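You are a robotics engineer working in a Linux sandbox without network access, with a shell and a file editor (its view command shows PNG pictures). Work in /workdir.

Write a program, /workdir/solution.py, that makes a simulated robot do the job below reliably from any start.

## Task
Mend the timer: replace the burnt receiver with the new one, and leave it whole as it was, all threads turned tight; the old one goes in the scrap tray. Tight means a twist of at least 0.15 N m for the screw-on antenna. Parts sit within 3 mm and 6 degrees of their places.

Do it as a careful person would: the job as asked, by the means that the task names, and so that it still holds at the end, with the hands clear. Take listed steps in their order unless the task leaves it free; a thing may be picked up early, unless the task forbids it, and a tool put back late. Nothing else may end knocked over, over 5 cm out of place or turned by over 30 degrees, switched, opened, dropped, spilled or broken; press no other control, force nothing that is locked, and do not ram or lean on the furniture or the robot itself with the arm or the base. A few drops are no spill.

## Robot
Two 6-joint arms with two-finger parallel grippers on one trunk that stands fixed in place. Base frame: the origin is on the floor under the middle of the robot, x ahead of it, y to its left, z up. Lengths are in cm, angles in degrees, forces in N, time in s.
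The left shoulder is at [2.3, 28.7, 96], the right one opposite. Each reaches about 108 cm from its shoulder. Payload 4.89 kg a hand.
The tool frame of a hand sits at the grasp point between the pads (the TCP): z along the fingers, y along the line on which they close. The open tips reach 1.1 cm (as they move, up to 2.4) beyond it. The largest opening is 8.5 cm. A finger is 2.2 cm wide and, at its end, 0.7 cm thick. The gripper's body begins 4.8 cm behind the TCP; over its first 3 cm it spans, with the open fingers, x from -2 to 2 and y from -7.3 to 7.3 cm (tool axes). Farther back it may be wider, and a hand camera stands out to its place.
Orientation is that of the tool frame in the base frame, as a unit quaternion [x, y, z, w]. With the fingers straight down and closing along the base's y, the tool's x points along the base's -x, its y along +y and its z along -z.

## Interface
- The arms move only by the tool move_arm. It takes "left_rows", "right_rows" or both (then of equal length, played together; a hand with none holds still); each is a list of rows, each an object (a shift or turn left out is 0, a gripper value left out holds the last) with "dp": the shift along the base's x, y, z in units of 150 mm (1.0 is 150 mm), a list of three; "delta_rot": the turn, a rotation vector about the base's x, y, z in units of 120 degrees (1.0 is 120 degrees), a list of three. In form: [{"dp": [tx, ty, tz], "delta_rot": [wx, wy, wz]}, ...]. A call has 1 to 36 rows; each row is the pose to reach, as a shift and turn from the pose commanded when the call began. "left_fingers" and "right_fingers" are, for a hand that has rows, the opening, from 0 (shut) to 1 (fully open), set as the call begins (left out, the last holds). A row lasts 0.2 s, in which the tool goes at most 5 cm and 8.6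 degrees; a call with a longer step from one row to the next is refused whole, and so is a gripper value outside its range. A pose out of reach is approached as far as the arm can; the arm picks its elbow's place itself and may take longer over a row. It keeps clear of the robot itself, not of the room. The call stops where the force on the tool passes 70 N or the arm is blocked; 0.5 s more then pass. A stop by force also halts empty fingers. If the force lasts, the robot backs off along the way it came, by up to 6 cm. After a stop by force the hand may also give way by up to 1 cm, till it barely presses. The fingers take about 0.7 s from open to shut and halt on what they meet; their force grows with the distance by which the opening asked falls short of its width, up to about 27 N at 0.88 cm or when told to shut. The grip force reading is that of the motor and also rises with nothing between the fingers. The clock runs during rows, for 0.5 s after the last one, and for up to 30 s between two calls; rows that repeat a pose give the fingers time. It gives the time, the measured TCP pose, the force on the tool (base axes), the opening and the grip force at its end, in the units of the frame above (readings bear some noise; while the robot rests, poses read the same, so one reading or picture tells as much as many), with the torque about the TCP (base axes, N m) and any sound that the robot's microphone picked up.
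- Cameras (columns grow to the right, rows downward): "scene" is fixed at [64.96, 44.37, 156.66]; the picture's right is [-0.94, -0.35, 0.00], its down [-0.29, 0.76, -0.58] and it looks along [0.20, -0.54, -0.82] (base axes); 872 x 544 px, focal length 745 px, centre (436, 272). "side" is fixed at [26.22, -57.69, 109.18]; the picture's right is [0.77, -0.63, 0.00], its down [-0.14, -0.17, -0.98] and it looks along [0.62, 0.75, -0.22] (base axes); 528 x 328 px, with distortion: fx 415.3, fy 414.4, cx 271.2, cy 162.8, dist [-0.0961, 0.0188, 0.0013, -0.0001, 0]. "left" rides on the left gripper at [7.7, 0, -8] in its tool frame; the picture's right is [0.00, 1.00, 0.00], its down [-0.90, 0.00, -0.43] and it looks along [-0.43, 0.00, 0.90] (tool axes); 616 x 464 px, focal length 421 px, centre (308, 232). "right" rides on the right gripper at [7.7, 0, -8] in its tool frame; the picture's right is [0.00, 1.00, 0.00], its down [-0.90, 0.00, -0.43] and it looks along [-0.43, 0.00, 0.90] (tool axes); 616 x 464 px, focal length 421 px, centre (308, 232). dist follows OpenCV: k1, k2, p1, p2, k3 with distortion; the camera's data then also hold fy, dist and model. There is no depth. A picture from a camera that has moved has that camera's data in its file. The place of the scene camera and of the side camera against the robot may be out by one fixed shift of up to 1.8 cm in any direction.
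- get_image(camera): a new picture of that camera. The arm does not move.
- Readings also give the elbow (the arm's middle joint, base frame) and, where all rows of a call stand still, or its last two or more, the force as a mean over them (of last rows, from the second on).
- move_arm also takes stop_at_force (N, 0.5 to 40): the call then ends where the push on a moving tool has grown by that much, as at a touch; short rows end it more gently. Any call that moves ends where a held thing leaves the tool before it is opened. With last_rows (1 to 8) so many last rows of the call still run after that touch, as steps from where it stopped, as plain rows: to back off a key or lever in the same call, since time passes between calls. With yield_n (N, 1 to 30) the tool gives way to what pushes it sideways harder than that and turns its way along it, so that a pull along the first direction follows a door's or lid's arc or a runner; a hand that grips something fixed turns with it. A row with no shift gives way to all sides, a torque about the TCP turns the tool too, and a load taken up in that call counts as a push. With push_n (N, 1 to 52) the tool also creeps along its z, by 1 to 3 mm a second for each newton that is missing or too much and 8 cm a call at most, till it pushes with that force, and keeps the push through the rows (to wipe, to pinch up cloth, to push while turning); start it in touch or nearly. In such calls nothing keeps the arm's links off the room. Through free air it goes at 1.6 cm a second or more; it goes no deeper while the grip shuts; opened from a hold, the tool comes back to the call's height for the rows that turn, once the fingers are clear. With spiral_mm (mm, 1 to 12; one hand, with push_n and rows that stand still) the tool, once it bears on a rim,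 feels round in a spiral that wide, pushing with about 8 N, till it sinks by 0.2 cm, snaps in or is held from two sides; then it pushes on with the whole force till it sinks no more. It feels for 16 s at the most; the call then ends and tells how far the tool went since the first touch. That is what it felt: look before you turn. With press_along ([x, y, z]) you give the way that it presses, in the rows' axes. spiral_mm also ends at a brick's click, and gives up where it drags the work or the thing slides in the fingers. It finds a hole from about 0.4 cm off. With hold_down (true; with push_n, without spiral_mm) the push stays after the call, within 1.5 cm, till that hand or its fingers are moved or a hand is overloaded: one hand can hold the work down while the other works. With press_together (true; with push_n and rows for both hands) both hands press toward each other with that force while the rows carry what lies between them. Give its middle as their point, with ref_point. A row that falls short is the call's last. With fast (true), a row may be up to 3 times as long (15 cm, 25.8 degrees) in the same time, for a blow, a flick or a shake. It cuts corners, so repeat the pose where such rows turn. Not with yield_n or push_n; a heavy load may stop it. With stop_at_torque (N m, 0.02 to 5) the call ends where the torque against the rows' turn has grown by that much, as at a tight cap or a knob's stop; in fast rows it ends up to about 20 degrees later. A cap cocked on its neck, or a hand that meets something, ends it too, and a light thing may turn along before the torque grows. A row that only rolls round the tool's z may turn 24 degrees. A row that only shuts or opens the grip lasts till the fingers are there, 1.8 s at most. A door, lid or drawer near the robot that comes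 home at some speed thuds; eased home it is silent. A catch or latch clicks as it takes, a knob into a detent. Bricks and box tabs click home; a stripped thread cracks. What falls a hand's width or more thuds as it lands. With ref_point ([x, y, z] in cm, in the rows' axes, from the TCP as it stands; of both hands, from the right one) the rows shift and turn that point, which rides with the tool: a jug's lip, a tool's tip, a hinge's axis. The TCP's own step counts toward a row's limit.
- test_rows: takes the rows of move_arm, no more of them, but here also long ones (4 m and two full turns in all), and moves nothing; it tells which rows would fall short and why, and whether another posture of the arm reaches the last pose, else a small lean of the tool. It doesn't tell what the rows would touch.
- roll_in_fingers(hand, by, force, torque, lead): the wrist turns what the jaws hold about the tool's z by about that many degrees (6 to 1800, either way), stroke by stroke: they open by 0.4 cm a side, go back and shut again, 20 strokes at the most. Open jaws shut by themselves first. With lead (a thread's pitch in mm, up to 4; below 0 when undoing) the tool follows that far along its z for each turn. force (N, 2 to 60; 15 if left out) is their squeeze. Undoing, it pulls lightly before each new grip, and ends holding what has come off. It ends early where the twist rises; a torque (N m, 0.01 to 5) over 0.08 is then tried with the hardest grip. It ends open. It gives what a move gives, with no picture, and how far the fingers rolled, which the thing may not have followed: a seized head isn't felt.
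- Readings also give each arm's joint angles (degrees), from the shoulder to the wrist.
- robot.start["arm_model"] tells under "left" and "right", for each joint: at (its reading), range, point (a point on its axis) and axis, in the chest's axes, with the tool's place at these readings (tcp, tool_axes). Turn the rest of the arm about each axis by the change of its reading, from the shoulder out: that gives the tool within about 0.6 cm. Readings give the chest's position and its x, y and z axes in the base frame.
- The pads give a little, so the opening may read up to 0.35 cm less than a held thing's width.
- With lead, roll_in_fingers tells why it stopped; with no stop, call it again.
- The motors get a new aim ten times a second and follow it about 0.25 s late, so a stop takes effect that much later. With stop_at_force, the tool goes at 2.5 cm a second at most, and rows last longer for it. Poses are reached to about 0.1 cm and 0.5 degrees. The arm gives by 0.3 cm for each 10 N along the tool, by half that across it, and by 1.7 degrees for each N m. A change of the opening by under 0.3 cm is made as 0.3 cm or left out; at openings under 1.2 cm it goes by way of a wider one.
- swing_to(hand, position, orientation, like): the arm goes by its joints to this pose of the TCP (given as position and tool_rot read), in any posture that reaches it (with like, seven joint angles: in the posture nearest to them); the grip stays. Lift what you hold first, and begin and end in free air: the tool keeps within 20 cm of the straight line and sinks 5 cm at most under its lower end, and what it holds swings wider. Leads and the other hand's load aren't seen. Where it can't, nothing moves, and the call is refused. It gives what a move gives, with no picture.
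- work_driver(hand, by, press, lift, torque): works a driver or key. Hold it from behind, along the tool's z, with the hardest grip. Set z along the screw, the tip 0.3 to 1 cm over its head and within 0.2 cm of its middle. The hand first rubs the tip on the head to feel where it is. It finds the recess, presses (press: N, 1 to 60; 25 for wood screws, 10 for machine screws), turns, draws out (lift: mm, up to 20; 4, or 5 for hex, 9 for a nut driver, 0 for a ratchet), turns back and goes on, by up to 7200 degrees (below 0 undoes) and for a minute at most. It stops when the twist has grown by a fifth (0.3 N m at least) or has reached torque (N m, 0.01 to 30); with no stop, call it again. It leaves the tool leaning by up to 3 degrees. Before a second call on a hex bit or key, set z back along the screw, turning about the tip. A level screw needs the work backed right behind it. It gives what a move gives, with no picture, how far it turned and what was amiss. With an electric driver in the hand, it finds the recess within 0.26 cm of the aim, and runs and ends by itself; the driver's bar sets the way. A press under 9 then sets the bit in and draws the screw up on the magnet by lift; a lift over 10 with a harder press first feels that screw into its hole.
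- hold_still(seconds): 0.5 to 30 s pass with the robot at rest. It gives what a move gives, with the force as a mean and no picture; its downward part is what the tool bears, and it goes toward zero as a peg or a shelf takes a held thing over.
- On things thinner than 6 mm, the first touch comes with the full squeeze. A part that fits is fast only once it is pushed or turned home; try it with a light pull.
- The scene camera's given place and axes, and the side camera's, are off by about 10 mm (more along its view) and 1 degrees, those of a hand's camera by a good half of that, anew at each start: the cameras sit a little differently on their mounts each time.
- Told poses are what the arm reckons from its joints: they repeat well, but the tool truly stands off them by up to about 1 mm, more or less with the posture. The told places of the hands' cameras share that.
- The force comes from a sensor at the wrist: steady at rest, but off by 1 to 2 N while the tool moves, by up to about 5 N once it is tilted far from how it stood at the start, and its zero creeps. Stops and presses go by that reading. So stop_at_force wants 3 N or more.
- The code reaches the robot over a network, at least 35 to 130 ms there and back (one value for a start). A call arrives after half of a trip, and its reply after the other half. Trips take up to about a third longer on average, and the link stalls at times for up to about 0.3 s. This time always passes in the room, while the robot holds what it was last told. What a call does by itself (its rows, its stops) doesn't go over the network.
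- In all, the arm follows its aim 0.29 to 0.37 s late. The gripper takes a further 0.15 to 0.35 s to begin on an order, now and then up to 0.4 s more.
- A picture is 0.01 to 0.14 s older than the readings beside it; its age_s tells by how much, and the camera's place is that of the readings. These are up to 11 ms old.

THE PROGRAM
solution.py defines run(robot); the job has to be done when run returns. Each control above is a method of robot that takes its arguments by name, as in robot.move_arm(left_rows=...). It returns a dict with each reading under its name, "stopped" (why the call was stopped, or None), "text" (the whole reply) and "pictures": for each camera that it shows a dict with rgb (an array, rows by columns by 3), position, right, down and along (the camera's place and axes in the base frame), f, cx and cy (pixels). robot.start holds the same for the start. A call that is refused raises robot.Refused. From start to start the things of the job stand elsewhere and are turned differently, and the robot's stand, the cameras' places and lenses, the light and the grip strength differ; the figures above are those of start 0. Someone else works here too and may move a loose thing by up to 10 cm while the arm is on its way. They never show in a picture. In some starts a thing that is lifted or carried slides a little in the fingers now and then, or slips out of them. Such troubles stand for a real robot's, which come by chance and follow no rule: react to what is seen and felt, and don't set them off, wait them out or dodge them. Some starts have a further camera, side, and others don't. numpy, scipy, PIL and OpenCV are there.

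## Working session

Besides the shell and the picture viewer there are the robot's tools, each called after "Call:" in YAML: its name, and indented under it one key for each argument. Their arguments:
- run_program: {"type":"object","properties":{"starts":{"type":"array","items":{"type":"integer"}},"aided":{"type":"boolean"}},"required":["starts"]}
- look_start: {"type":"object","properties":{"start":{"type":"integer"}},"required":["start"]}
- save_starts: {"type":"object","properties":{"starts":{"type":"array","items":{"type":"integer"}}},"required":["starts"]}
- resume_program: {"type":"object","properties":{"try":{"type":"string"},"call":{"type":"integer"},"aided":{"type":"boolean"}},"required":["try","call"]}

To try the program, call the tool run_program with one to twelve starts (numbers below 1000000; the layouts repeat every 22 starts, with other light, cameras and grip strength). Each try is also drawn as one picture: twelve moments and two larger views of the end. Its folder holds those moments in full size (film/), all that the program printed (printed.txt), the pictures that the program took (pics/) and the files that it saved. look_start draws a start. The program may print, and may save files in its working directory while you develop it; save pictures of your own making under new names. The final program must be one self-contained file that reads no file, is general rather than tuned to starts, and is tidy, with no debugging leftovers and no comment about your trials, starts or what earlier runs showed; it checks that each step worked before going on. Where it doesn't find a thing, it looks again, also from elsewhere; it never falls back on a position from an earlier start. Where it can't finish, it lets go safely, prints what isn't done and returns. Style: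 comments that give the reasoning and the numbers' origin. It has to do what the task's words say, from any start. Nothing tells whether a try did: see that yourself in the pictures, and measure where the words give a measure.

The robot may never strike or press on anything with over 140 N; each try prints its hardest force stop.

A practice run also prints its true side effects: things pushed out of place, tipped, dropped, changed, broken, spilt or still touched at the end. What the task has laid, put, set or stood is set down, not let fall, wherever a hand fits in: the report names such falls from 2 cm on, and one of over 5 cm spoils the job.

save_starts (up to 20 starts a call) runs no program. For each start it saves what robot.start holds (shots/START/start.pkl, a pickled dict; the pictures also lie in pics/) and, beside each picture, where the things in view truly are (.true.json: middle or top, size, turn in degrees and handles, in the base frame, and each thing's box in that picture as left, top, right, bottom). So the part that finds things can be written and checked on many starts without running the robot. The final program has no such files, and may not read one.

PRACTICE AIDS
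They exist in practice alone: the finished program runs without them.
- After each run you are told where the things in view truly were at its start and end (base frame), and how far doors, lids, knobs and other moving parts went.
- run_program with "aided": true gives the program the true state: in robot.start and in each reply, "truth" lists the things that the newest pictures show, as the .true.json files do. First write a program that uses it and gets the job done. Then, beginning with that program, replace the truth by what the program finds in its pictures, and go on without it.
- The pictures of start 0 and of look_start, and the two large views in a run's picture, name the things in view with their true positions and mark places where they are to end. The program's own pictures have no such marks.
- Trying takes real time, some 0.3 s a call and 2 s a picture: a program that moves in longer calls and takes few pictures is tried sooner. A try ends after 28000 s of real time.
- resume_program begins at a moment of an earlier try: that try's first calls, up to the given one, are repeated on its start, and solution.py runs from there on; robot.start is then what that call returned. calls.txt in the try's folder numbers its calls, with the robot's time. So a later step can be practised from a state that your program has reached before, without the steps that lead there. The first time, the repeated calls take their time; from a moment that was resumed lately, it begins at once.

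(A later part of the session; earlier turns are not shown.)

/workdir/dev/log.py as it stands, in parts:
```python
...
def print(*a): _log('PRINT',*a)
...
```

```bash
cd /workdir/runs; for r in 028_start6[6-9] 028_start7*; do echo "== $r"; awk '/STEP antenna_on/{f=1} f' $r/log.txt | grep -B1 -A4 push_n | cut -c1-260; done | head -120
```

```text
== 028_start66
== 028_start67
    r #177 t309.8 n7 {'top_at_force': 4} p[77.53 -0.02 83.77] e[0.03 0.01 0.19] F[0.1 0.2 0.4] Mz0.02 w2.8 stopped in row 7 (right hand): the force on the tool changed by as much as was asked; the commanded pose now l 
    r #178 t314.2 n3 {'push_n': 10, 'spiral_mm': 5, 'press_along': ''} p[77.51 -0.03 83.77] e[-0.02 -0.01  0.  ] F[-1.4  0.2  7.5] Mz0.02 w2.8 stopped in row 3 (right hand): it sank and bears again, or is held from two sides; the commanded pose is now t 
    r #179 t315.7 n4 {'op_at_torque': 0.12} p[77.51 -0.03 83.76] e[ 0.    0.   -0.01] F[-0.8 -0.1  0.2] Mz0.03 w2.8  
    r #180 t316.8 n2  p[77.51 -0.03 83.76] e[ 0.    0.   -0.31] F[-0.7  0.2 -7.7] Mz-0.01 w2.8  
    r #181 t317.7 n1  p[77.52 -0.03 83.76] e[ 0.01  0.   -0.01] F[-2.  -0.7 -1.3] Mz-0.01 w2.8  
    r #182 t319.2 n1 {'ight_fingers': 0.49} p[77.52 -0.03 83.76] e[ 0.01  0.   -0.01] F[-1.2 -0.3 -0. ] Mz0.01 w4.2  
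== 028_start68
    r #174 t305.3 n7 {'top_at_force': 4} p[87.53 -4.99 83.7 ] e[ 0.03 -0.01  0.22] F[ 0.1  0.  -0.4] Mz0.02 w2.77 stopped in row 6 (right hand): the force on the tool changed by as much as was asked; the commanded pose now l 
    r #175 t312.1 n3 {'push_n': 10, 'spiral_mm': 5, 'press_along': ''} p[87.53 -4.99 83.7 ] e[0. 0. 0.] F[ 0.2 -0.3  6.9] Mz0.0 w2.77 stopped in row 3 (right hand): it sank and bears again, or is held from two sides; the commanded pose is now t 
    r #176 t313.6 n4 {'op_at_torque': 0.12} p[87.52 -5.01 83.69] e[-0.01 -0.02 -0.01] F[-4.4 -3.4  1.5] Mz0.02 w2.77  
    r #177 t314.8 n2  p[87.52 -5.01 83.69] e[-0.01 -0.02 -0.31] F[-3.1 -2.6 -2.4] Mz-0.01 w2.77  
    r #178 t315.7 n1  p[87.52 -5.01 83.69] e[-0.01 -0.02 -0.01] F[-3.7 -2.9  1.4] Mz-0.01 w2.77  
    r #179 t317.6 n1 {'ight_fingers': 0.49} p[87.52 -5.02 83.68] e[-0.01 -0.03 -0.02] F[-0.9  0.2 -0.4] Mz0.01 w4.19  
== 028_start69
    l #174 t314.3 n7 {'top_at_force': 4} p[82.45 10.01 83.77] e[-0.    0.05  0.22] F[-0.3  0.2  0.3] Mz0.0 w2.75 stopped in row 7 (left hand): the force on the tool changed by as much as was asked; the commanded pose now li 
    l #175 t318.6 n3 {'push_n': 10, 'spiral_mm': 5, 'press_along': ''} p[82.44 10.01 83.78] e[-0.01  0.    0.01] F[-1.9  0.5  7.6] Mz0.01 w2.75 stopped in row 3 (left hand): it sank and bears again, or is held from two sides; the commanded pose is now th 
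    l #176 t320.3 n4 {'op_at_torque': 0.12} p[82.49 10.1  83.74] e[ 0.05  0.09 -0.04] F[ 2.3  1.9 -0.1] Mz0.02 w2.75  
    l #177 t321.4 n2  p[82.49 10.1  83.75] e[ 0.05  0.09 -0.33] F[ 3.3  1.3 -5.1] Mz0.03 w2.75  
    l #178 t322.4 n1  p[82.49 10.1  83.74] e[ 0.05  0.09 -0.04] F[2.2 1.9 0.3] Mz0.04 w2.75  
    l #179 t323.8 n1 {'left_fingers': 0.49} p[82.42 10.01 83.76] e[-0.02  0.   -0.02] F[0.6 1.1 0.5] Mz0.0 w4.2  
== 028_start70
    l #175 t309.4 n7 {'top_at_force': 4} p[87.5   4.97 83.87] e[0.09 0.02 0.21] F[ 1.  -0.6  1.3] Mz0.03 w2.76 stopped in row 7 (left hand): the force on the tool changed by as much as was asked; the commanded pose now li 
    l #176 t326.8 n3 {'push_n': 10, 'spiral_mm': 5, 'press_along': ''} p[87.55  4.95 83.77] e[ 0.05 -0.02 -0.1 ] F[ 0.  -1.4  7.5] Mz0.02 w2.76  
    l #177 t328.2 n4 {'op_at_torque': 0.12} p[87.57  4.86 83.72] e[ 0.02 -0.09 -0.05] F[-20.9  11.1  11.9] Mz0.03 w2.72  
    l #178 t329.4 n2  p[87.58  4.85 83.72] e[ 0.03 -0.1  -0.35] F[-24.8  11.4   7.8] Mz-0.02 w2.72  
    l #179 t330.3 n1  p[87.58  4.85 83.72] e[ 0.03 -0.1  -0.05] F[-24.6  11.8  10.8] Mz-0.02 w2.72  
    l #180 t332.4 n1 {'left_fingers': 0.49} p[87.57  4.85 83.72] e[ 0.02 -0.1  -0.05] F[-0.2 -0.2  0.6] Mz0.0 w4.2  
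== 028_start71
    l #214 t408.2 n7 {'top_at_force': 4} p[77.54 -0.01 83.93] e[ 0.09 -0.01  0.28] F[-1.1  0.2  1.1] Mz0.01 w2.79 stopped in row 6 (left hand): the force on the tool changed by as much as was asked; the commanded pose now li 
    l #215 t412.4 n3 {'push_n': 10, 'spiral_mm': 5, 'press_along': ''} p[77.53 -0.01 83.93] e[-0.01  0.    0.  ] F[-2.2  0.1  8.1] Mz-0.02 w2.79 stopped in row 3 (left hand): it sank and bears again, or is held from two sides; the commanded pose is now th 
    l #216 t413.9 n4 {'op_at_torque': 0.12} p[77.53 -0.04 83.92] e[ 0.   -0.03 -0.01] F[-0.8 -0.6  0.4] Mz0.0 w2.79  
    l #217 t415.0 n2  p[77.53 -0.04 83.92] e[ 0.   -0.03 -0.31] F[-0.2 -0.8 -7. ] Mz-0.04 w2.79  
    l #218 t415.9 n1  p[77.53 -0.04 83.92] e[ 0.   -0.03 -0.01] F[-2.1  0.1 -1.2] Mz-0.03 w2.79  
    l #219 t417.1 n1 {'left_fingers': 0.49} p[77.53 -0.04 83.93] e[ 0.   -0.03  0.  ] F[-0.8 -0.6  0.1] Mz-0.03 w4.2  
== 028_start72
    l #175 t322.8 n7 {'top_at_force': 4} p[82.48  4.98 83.79] e[-0.01 -0.06  0.25] F[-0.6 -0.7  0.8] Mz0.04 w2.76 stopped in row 6 (left hand): the force on the tool changed by as much as was asked; the commanded pose now li 
    l #176 t327.2 n3 {'push_n': 10, 'spiral_mm': 5, 'press_along': ''} p[82.48  4.99 83.79] e[0.   0.01 0.  ] F[-3.  -0.3  8. ] Mz0.03 w2.76 stopped in row 3 (left hand): it sank and bears again, or is held from two sides; the commanded pose is now th 
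    l #177 t328.7 n4 {'op_at_torque': 0.12} p[82.49  5.01 83.78] e[ 0.01  0.02 -0.01] F[ 0.5  0.  -0.5] Mz0.04 w2.76  
    l #178 t329.9 n2  p[82.49  5.01 83.78] e[ 0.01  0.02 -0.31] F[ 0.9 -0.6 -7.5] Mz0.05 w2.76  
    l #179 t330.8 n1  p[82.49  5.01 83.78] e[ 0.01  0.02 -0.01] F[-0.5 -0.3 -1.7] Mz0.04 w2.76  
    l #180 t332.3 n1 {'left_fingers': 0.49} p[82.49  5.01 83.79] e[0.01 0.02 0.  ] F[ 0.2 -0.4  0.1] Mz0.01 w4.2  
== 028_start73
    l #176 t323.4 n7 {'top_at_force': 4} p[82.51  5.01 83.88] e[-0.04 -0.03  0.39] F[-0.3  0.   0.7] Mz0.02 w2.76 stopped in row 6 (left hand): the force on the tool changed by as much as was asked; the commanded pose now li 
    l #177 t340.8 n3 {'push_n': 10, 'spiral_mm': 5, 'press_along': ''} p[82.48  5.01 83.85] e[-0.03  0.   -0.03] F[ 0.9 -1.1  6.8] Mz0.01 w2.76  
    l #178 t342.4 n4 {'op_at_torque': 0.12} p[82.49  5.02 83.83] e[ 0.01  0.01 -0.02] F[ 6.1 -3.8 10.4] Mz-0.01 w2.76  
    l #179 t343.6 n2  p[82.49  5.02 83.83] e[ 0.01  0.01 -0.32] F[ 6.6 -4.7  5.7] Mz-0.03 w2.76  
    l #180 t344.6 n1  p[82.49  5.02 83.83] e[ 0.01  0.01 -0.02] F[ 8.3 -3.7  7.3] Mz0.0 w2.76  
    l #181 t346.8 n1 {'left_fingers': 0.49} p[82.48  5.   83.81] e[ 0.   -0.01 -0.04] F[ 0.4 -0.5  0.1] Mz-0.03 w4.21  
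== 028_start74
    l #175 t312.9 n7 {'top_at_force': 4} p[87.55  0.09 83.75] e[ 0.07 -0.03  0.17] F[ 0.4 -0.6 -0.1] Mz-0.01 w2.77 stopped in row 7 (left hand): the force on the tool changed by as much as was asked; the commanded pose now li 
    l #176 t316.2 n3 {'push_n': 10, 'spiral_mm': 5, 'press_along': ''} p[87.55  0.08 83.75] e[ 0.   -0.01  0.  ] F[ 1.4 -1.8  7.6] Mz0.03 w2.77 stopped in row 3 (left hand): it sank and bears again, or is held from two sides; the commanded pose is now th 
    l #177 t317.7 n4 {'op_at_torque': 0.12} p[87.54  0.01 83.75] e[-0.01 -0.07  0.  ] F[ 0.  -0.5  0. ] Mz0.01 w2.77  
    l #178 t318.9 n2  p[87.55  0.01 83.75] e[ 0.   -0.07 -0.3 ] F[-4.7 -0.8 -5.3] Mz0.01 w2.77  
    l #179 t319.8 n1  p[87.55  0.01 83.75] e[ 0.   -0.07  0.  ] F[-4.  -1.2  0.2] Mz0.01 w2.77  
    l #180 t322.1 n1 {'left_fingers': 0.49} p[87.55  0.01 83.75] e[ 0.   -0.07  0.  ] F[-0.4  0.1 -0.2] Mz0.0 w4.2  
== 028_start75
    l #176 t311.5 n7 {'top_at_force': 4} p[77.42  4.97 83.79] e[-0.06 -0.07  0.3 ] F[-0.4 -0.4  0.6] Mz0.01 w2.76 stopped in row 6 (left hand): the force on the tool changed by as much as was asked; the commanded pose now li 
    l #177 t317.0 n3 {'push_n': 10, 'spiral_mm': 5, 'press_along': ''} p[77.4   4.97 83.78] e[-0.02  0.   -0.01] F[-1.1 -0.4  8. ] Mz0.01 w2.76 stopped in row 3 (left hand): it sank and bears again, or is held from two sides; the commanded pose is now th 
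    l #178 t318.8 n4 {'op_at_torque': 0.12} p[77.43  5.01 83.77] e[ 0.03  0.04 -0.01] F[-0.4  0.3  0.2] Mz0.04 w2.76  
    l #179 t320.0 n2  p[77.43  5.01 83.78] e[ 0.03  0.04 -0.3 ] F[-0.1  0.  -7.8] Mz0.02 w2.76  
    l #180 t320.9 n1  p[77.43  5.01 83.77] e[ 0.03  0.04 -0.01] F[-1.6  0.8 -1.2] Mz0.01 w2.76  
    l #181 t322.4 n1 {'left_fingers': 0.49} p[77.43  5.01 83.78] e[0.03 0.04 0.  ] F[-0.7  0.3 -0.2] Mz0.01 w4.2  
== 028_start76
    l #177 t312.5 n7 {'top_at_force': 4} p[82.56 -0.08 83.84] e[ 0.09 -0.06  0.13] F[0.2 0.  0.6] Mz0.01 w2.72 stopped in row 7 (left hand): the force on the tool changed by as much as was asked; the commanded pose now li 
    l #178 t317.0 n3 {'push_n': 10, 'spiral_mm': 5, 'press_along': ''} p[82.55 -0.08 83.84] e[-0.01  0.    0.  ] F[-1.4  0.8  7.3] Mz-0.01 w2.72 stopped in row 3 (left hand): it sank and bears again, or is held from two sides; the commanded pose is now th 
    l #179 t318.6 n4 {'op_at_torque': 0.12} p[82.48 -0.19 83.82] e[-0.07 -0.11 -0.02] F[ 1.1 -2.6  0.5] Mz0.03 w2.72  
    l #180 t319.7 n2  p[82.48 -0.19 83.82] e[-0.07 -0.11 -0.32] F[-0.3 -2.5 -4.4] Mz0.03 w2.72  
    l #181 t320.7 n1  p[82.48 -0.19 83.82] e[-0.07 -0.11 -0.02] F[-1.5 -2.1  0.8] Mz0.02 w2.72  
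    l #182 t322.0 n1 {'left_fingers': 0.49} p[82.58 -0.08 83.82] e[ 0.03  0.   -0.02] F[-0.9 -0.5  0. ] Mz0.0 w4.2  
== 028_start77
    r #174 t303.4 n7 {'top_at_force': 4} p[87.47 -4.92 83.78] e[0.1  0.02 0.19] F[ 1.8  0.2 -2.8] Mz-0.01 w2.76 stopped in row 6 (right hand): the force on the tool changed by as much as was asked; the commanded pose now l 
    r #175 t311.4 n3 {'push_n': 10, 'spiral_mm': 5, 'press_along': ''} p[87.47 -4.97 83.79] e[ 0.   -0.05  0.01] F[ 0.5 -0.1  7.4] Mz0.0 w2.76 stopped in row 3 (right hand): it sank and bears again, or is held from two sides; the commanded pose is now t 
    r #176 t312.9 n4 {'op_at_torque': 0.12} p[87.44 -4.97 83.77] e[-0.03  0.   -0.02] F[-0.6 -0.3  0.1] Mz0.01 w2.76  
    r #177 t314.0 n2  p[87.45 -4.97 83.77] e[-0.02  0.   -0.32] F[-2.8 -1.4 -4.9] Mz-0.02 w2.76  
    r #178 t314.9 n1  p[87.45 -4.97 83.77] e[-0.02  0.   -0.02] F[-4.1 -2.   0.3] Mz-0.02 w2.76  
    r #179 t316.6 n1 {'ight_fingers': 0.49} p[87.44 -5.   83.77] e[-0.03 -0.03 -0.02] F[-0.2  0.   0.1] Mz-0.01 w4.2  
```

```bash
cd /workdir/runs; python3 - <<'EOF'
import re,glob,numpy as np
E=[]
for f in glob.glob('02[5-8]_*/log.txt'):
    for l in open(f):
        m=re.match(r'\s+([lr]) #(\d+) t(\S+) n(\d+) (\{.*\})? ?p\[(.*?)\] e\[(.*?)\] F\[(.*?)\] Mz(\S+) w(\S+) ?(.*)',l)
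        if not m: continue
        e=np.linalg.norm(np.array(m[7].split(),float)); stop=m[11].strip()
        if 'push_n' in (m[5] or ''): continue
        if stop and not stop.startswith(('a ','A ')) and len(stop)>25: continue
        E.append((e,f,l.strip()[:170]))
E.sort(reverse=True)
e=np.array([x[0] for x in E]); print(len(e),[(t,int((e>t).sum())) for t in (.1,.2,.3,.4,.5,.6,.8,1,2)])
for x in E[:45]: print('%.2f'%x[0],x[1][:12],x[2])
EOF
```

```text
5592 [(0.1, 925), (0.2, 336), (0.3, 224), (0.4, 65), (0.5, 46), (0.6, 39), (0.8, 36), (1, 33), (2, 31)]
59.09 028_start66/ r #261 t530.6 n9  p[69.55 19.81 81.68] e[ 17.56  53.42 -18.15] F[-0.2  2.2 -0.8] Mz-0.17 w8.51
57.88 028_start66/ r #239 t494.2 n15  p[70.09 18.42 82.08] e[ 18.1   52.03 -17.75] F[ 0.5  1.9 -0.6] Mz-0.19 w1.47
46.09 028_start66/ r #259 t529.2 n5 {'ight_fingers': 1.0} p[76.55 22.76 81.16] e[ -8.11  42.47 -15.96] F[-0.1  2.  -0.5] Mz-0.17 w8.51
45.71 028_start66/ r #257 t528.1 n8 {'ight_fingers': 1.0} p[76.36 22.86 81.15] e[  4.7   42.57 -15.97] F[ 0.1  2.1 -1. ] Mz-0.18 w8.51
36.43 028_start66/ l #252 t521.4 n7 {'left_fingers': 1.0} p[ 45.32  14.45 116.31] e[-27.05  14.37  19.73] F[ 0.1 -0.9 -0.2] Mz0.0 w8.51
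36.42 028_start66/ l #244 t497.2 n9 {'left_fingers': 1.0} p[ 51.89  33.56 105.86] e[-27.04  14.35  19.73] F[ 0.2 -0.7 -0.9] Mz-0.01 w8.51
36.37 028_start66/ l #246 t499.8 n9 {'left_fingers': 1.0} p[ 47.    34.45 106.71] e[-26.95  14.33  19.77] F[ 0.7 -1.2 -0.3] Mz-0.01 w8.51
36.35 028_start66/ l #254 t523.0 n4 {'left_fingers': 1.0} p[ 55.27  16.14 116.12] e[-26.96  14.39  19.69] F[ 0.  -0.8 -0.8] Mz0.01 w8.51
36.35 028_start66/ l #248 t517.3 n9 {'left_fingers': 1.0} p[ 45.42  34.45 116.29] e[-26.95  14.37  19.71] F[-0.2 -0.5 -1.1] Mz-0.02 w8.51
36.35 028_start66/ l #250 t519.1 n5 {'left_fingers': 1.0} p[ 58.01  34.52 116.29] e[-26.98  14.34  19.69] F[ 0.1 -0.9 -0.8] Mz0.0 w8.51
32.82 028_start66/ l #242 t496.2 n9 {'left_fingers': 1.0} p[ 51.89  33.55 105.86] e[-22.05  15.26  18.92] F[ 0.3 -0.7 -0.9] Mz-0.01 w8.51
31.39 028_start66/ l #256 t526.2 n12  p[ 28.85  43.94 124.4 ] e[-23.16  10.35  18.49] F[-0.4 -0.8 -0.5] Mz0.01 w8.51
29.22 028_start66/ l #240 t495.1 n9 {'left_fingers': 1.0} p[ 51.89  33.55 105.86] e[-23.73  14.31   9.28] F[ 0.2 -0.5 -0.8] Mz-0.01 w8.51
7.75 028_start66/ r #233 t487.5 n3  p[68.37 13.97 83.2 ] e[-2.46 -7.12  1.8 ] F[ 0.4  1.8 -0.7] Mz-0.14 w1.47
7.70 028_start66/ r #231 t486.1 n16 {'ight_fingers': 0.17} p[68.45 14.11 86.96] e[-2.56 -7.05  1.72] F[-0.3  1.9 -1.2] Mz-0.14 w1.47
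3.87 028_start66/ r #167 t324.8 n3  p[68.08 17.31 82.15] e[-1.12 -3.59  0.92] F[-0.2  2.2 -0.5] Mz-0.2 w1.47
3.78 028_start66/ r #165 t323.4 n16 {'ight_fingers': 0.17} p[68.17 17.47 86.1 ] e[-1.17 -3.48  0.88] F[-0.3  2.2 -0.7] Mz-0.19 w1.47
3.44 028_start66/ r #238 t493.3 n1  p[70.08 18.56 81.94] e[ 0.75 -0.43 -3.33] F[ 0.7  2.1 -1.2] Mz-0.21 w1.47
2.54 028_start66/ r #185 t366.5 n4  p[68.63 20.   78.1 ] e[ 0.13 -0.18 -2.53] F[ 0.6  2.6 -0.6] Mz-0.3 w1.47
2.53 028_start66/ r #203 t411.0 n15  p[ 52.05 -33.75  97.3 ] e[ 0.06 -0.14 -2.53] F[ 0.7 -0.2 -0.6] Mz0.0 w1.47
2.53 028_start66/ r #198 t403.9 n16 {'ight_fingers': 0.17} p[68.87 20.37 83.54] e[ 0.09 -0.12 -2.53] F[ 0.4  1.6 -0.6] Mz-0.18 w1.47
2.53 028_start66/ r #213 t441.8 n16 {'ight_fingers': 0.17} p[68.84 20.34 83.34] e[ 0.   -0.14 -2.53] F[ 0.   2.1 -0.3] Mz-0.24 w1.47
2.52 028_start66/ r #187 t367.9 n3  p[68.6  20.02 83.51] e[ 0.1  -0.16 -2.51] F[ 0.6  2.2 -1. ] Mz-0.26 w1.47
2.51 028_start66/ r #173 t333.4 n15  p[ 52.1  -33.7   97.32] e[ 0.11 -0.09 -2.51] F[ 0.1  0.7 -0.6] Mz0.0 w1.47
2.48 028_start66/ r #172 t329.8 n1  p[67.73 19.67 82.77] e[ 0.11 -0.13 -2.47] F[ 0.2  2.3 -1.2] Mz-0.23 w1.47
2.46 028_start66/ r #183 t364.8 n16 {'ight_fingers': 0.17} p[68.79 20.18 83.56] e[ 0.06 -0.14 -2.46] F[ 0.5  1.4 -0.8] Mz-0.17 w1.47
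2.46 028_start66/ r #200 t405.6 n4  p[68.61 20.28 78.08] e[ 0.05 -0.11 -2.46] F[ 0.1  2.1 -0.6] Mz-0.24 w1.47
2.45 028_start66/ r #188 t371.6 n15  p[ 52.1  -33.72  97.38] e[ 0.11 -0.11 -2.45] F[ 0.3  0.4 -0.9] Mz-0.01 w1.47
2.45 028_start66/ r #202 t407.2 n3  p[68.72 20.23 83.63] e[ 0.16 -0.16 -2.44] F[ 0.8  2.2 -0.9] Mz-0.29 w1.47
2.26 028_start66/ r #215 t443.4 n4  p[68.75 20.32 78.34] e[ 0.05 -0.03 -2.26] F[-1.   2.9  3.4] Mz-0.27 w1.52
2.14 027_start65/ l #188 t324.8 n9  p[87.48  5.06 85.47] e[-0.    0.07  2.14] F[0.5 0.9 0.5] Mz0.01 w4.25
1.88 027_start8/l l #191 t339.2 n9  p[87.47  0.01 85.07] e[ 0.01 -0.03  1.88] F[ 0.1 -0.5 -0.1] Mz0.02 w4.24
1.29 028_start66/ r #237 t492.4 n4  p[70.07 18.56 81.96] e[ 0.74 -0.43 -0.97] F[ 0.7  2.1 -0.9] Mz-0.22 w1.47
0.83 028_start70/ l #181 t333.4 n1  p[88.17  4.61 83.33] e[ 0.62 -0.34 -0.44] F[-0.1  0.   0.5] Mz0.01 w4.2
0.83 028_start70/ l #182 t334.3 n1 {'left_fingers': 0.49} p[88.16  4.6  83.33] e[ 0.61 -0.35 -0.44] F[-0.2 -0.1  0.7] Mz0.0 w4.2
0.82 028_start70/ l #183 t337.0 n10  p[88.13  4.62 82.86] e[ 0.61 -0.35 -0.42] F[-0.4 -0.1 -0.2] Mz0.01 w4.2
0.77 028_start70/ l #184 t338.3 n1 {'left_fingers': 0.0} p[88.    4.45 82.98] e[ 0.48 -0.52 -0.3 ] F[-2.2 -2.   1.5] Mz0.02 w2.72
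0.60 028_start73/ l #183 t348.8 n1 {'left_fingers': 0.49} p[82.23  5.1  83.31] e[-0.25  0.09 -0.54] F[0.3 0.5 0.5] Mz0.01 w4.21
0.60 025_start55/ r #181 t330.5 n11  p[87.12 -5.28 82.94] e[-0.35 -0.28 -0.4 ] F[ 1.4 -0.3  0.9] Mz0.01 w4.2
0.60 025_start55/ r #180 t327.6 n1 {'ight_fingers': 0.49} p[87.08 -5.31 83.45] e[-0.33 -0.27 -0.42] F[1.5 0.2 0.5] Mz0.01 w4.2
0.59 028_start73/ l #184 t351.6 n10  p[82.28  5.11 82.82] e[-0.23  0.08 -0.54] F[ 1.  -0.3  2.7] Mz-0.05 w4.21
0.59 028_start70/ l #199 t353.9 n1 {'left_fingers': 0.49} p[87.09  4.43 82.95] e[-0.57  0.15 -0.04] F[ 0.1 -0.3  0.7] Mz0.01 w4.16
0.58 028_start70/ l #198 t351.7 n1  p[87.1   4.42 82.95] e[-0.56  0.14 -0.04] F[-28.    9.1   4.2] Mz0.26 w2.72
0.58 025_start55/ r #179 t326.6 n1  p[87.1  -5.33 83.48] e[-0.31 -0.29 -0.39] F[ 1.5 -0.2  0.6] Mz0.0 w4.2
0.56 028_start73/ l #182 t347.8 n1  p[82.26  5.11 83.34] e[-0.22  0.1  -0.51] F[0.3 0.6 0.4] Mz0.01 w4.21
```

```bash
cd /workdir/runs; grep -B8 -A5 '#188 ' 027_start65/log.txt | cut -c1-220; ls 028_start66; sed -n 160,170p 028_start66/calls.txt | cut -c1-400
```

```text
    l #180 t313.3 n3 {'top_at_force': 4} p[87.51  5.01 85.45] e[0.   0.01 0.26] F[-1.   0.8  4.2] Mz0.04 w2.76  
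    l #181 t318.0 n3 {'push_n': 10, 'spiral_mm': 5, 'press_along': ''} p[87.48  5.01 85.44] e[-0.03  0.01  0.25] F[-1.4  0.6  8.6] Mz0.02 w2.76 stopped in row 3 (left hand): it sank and bears again, or is held from two s
    l #182 t319.5 n4 {'op_at_torque': 0.12} p[87.49  5.01 85.43] e[ 0.01  0.   -0.01] F[-0.6 -0.2  0.4] Mz0.04 w2.76  
    l #183 t320.6 n2  p[87.49  5.01 85.43] e[ 0.01  0.   -0.31] F[-0.8  0.4 -7.3] Mz0.03 w2.76  
    l #184 t321.6 n1  p[87.49  5.01 85.43] e[ 0.01  0.   -0.01] F[-1.7  0.6 -1.5] Mz0.04 w2.76  
    l #185 t322.9 n1 {'left_fingers': 0.49} p[87.5   5.01 85.44] e[0.02 0.   0.  ] F[-0.5  0.3  0. ] Mz0.02 w4.25  
    l #186 t323.9 n1  p[87.47  5.02 85.43] e[-0.01  0.01 -0.01] F[0.1 0.8 0.3] Mz0.01 w4.25  
    l #187 t324.8 n1 {'left_fingers': 0.49} p[87.48  5.06 85.47] e[0.   0.05 0.03] F[0.5 0.9 0.5] Mz0.01 w4.25  
    l #188 t324.8 n9  p[87.48  5.06 85.47] e[-0.    0.07  2.14] F[0.5 0.9 0.5] Mz0.01 w4.25  
PRINT Stopped, since row 1 steps farther than a row can; nothing moved. Not done: screwing the antenna tight.
STEP leave [] snap 7 call 188
    l #189 t326.1 n2  p[87.41  5.01 88.94] e[-0.07  0.    0.06] F[ 0.  -0.4  0.2] Mz0.0 w4.25  
    l #190 t330.1 n12  p[52.08 33.56 98.42] e[ 0.06 -0.05  0.02] F[0.  0.3 0.2] Mz0.0 w4.25  
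calls.txt
film
film.png
log.txt
pics
printed.txt
rec.pkl
snap.pkl
solution.py
160 298.0 s move_arm
161 298.1 s get_image
162 300.6 s move_arm
163 300.6 s get_image
164 319.5 s move_arm
165 323.4 s move_arm
166 323.4 s get_image
167 324.8 s move_arm
168 324.9 s get_image
169 327.2 s move_arm
170 327.3 s get_image
```

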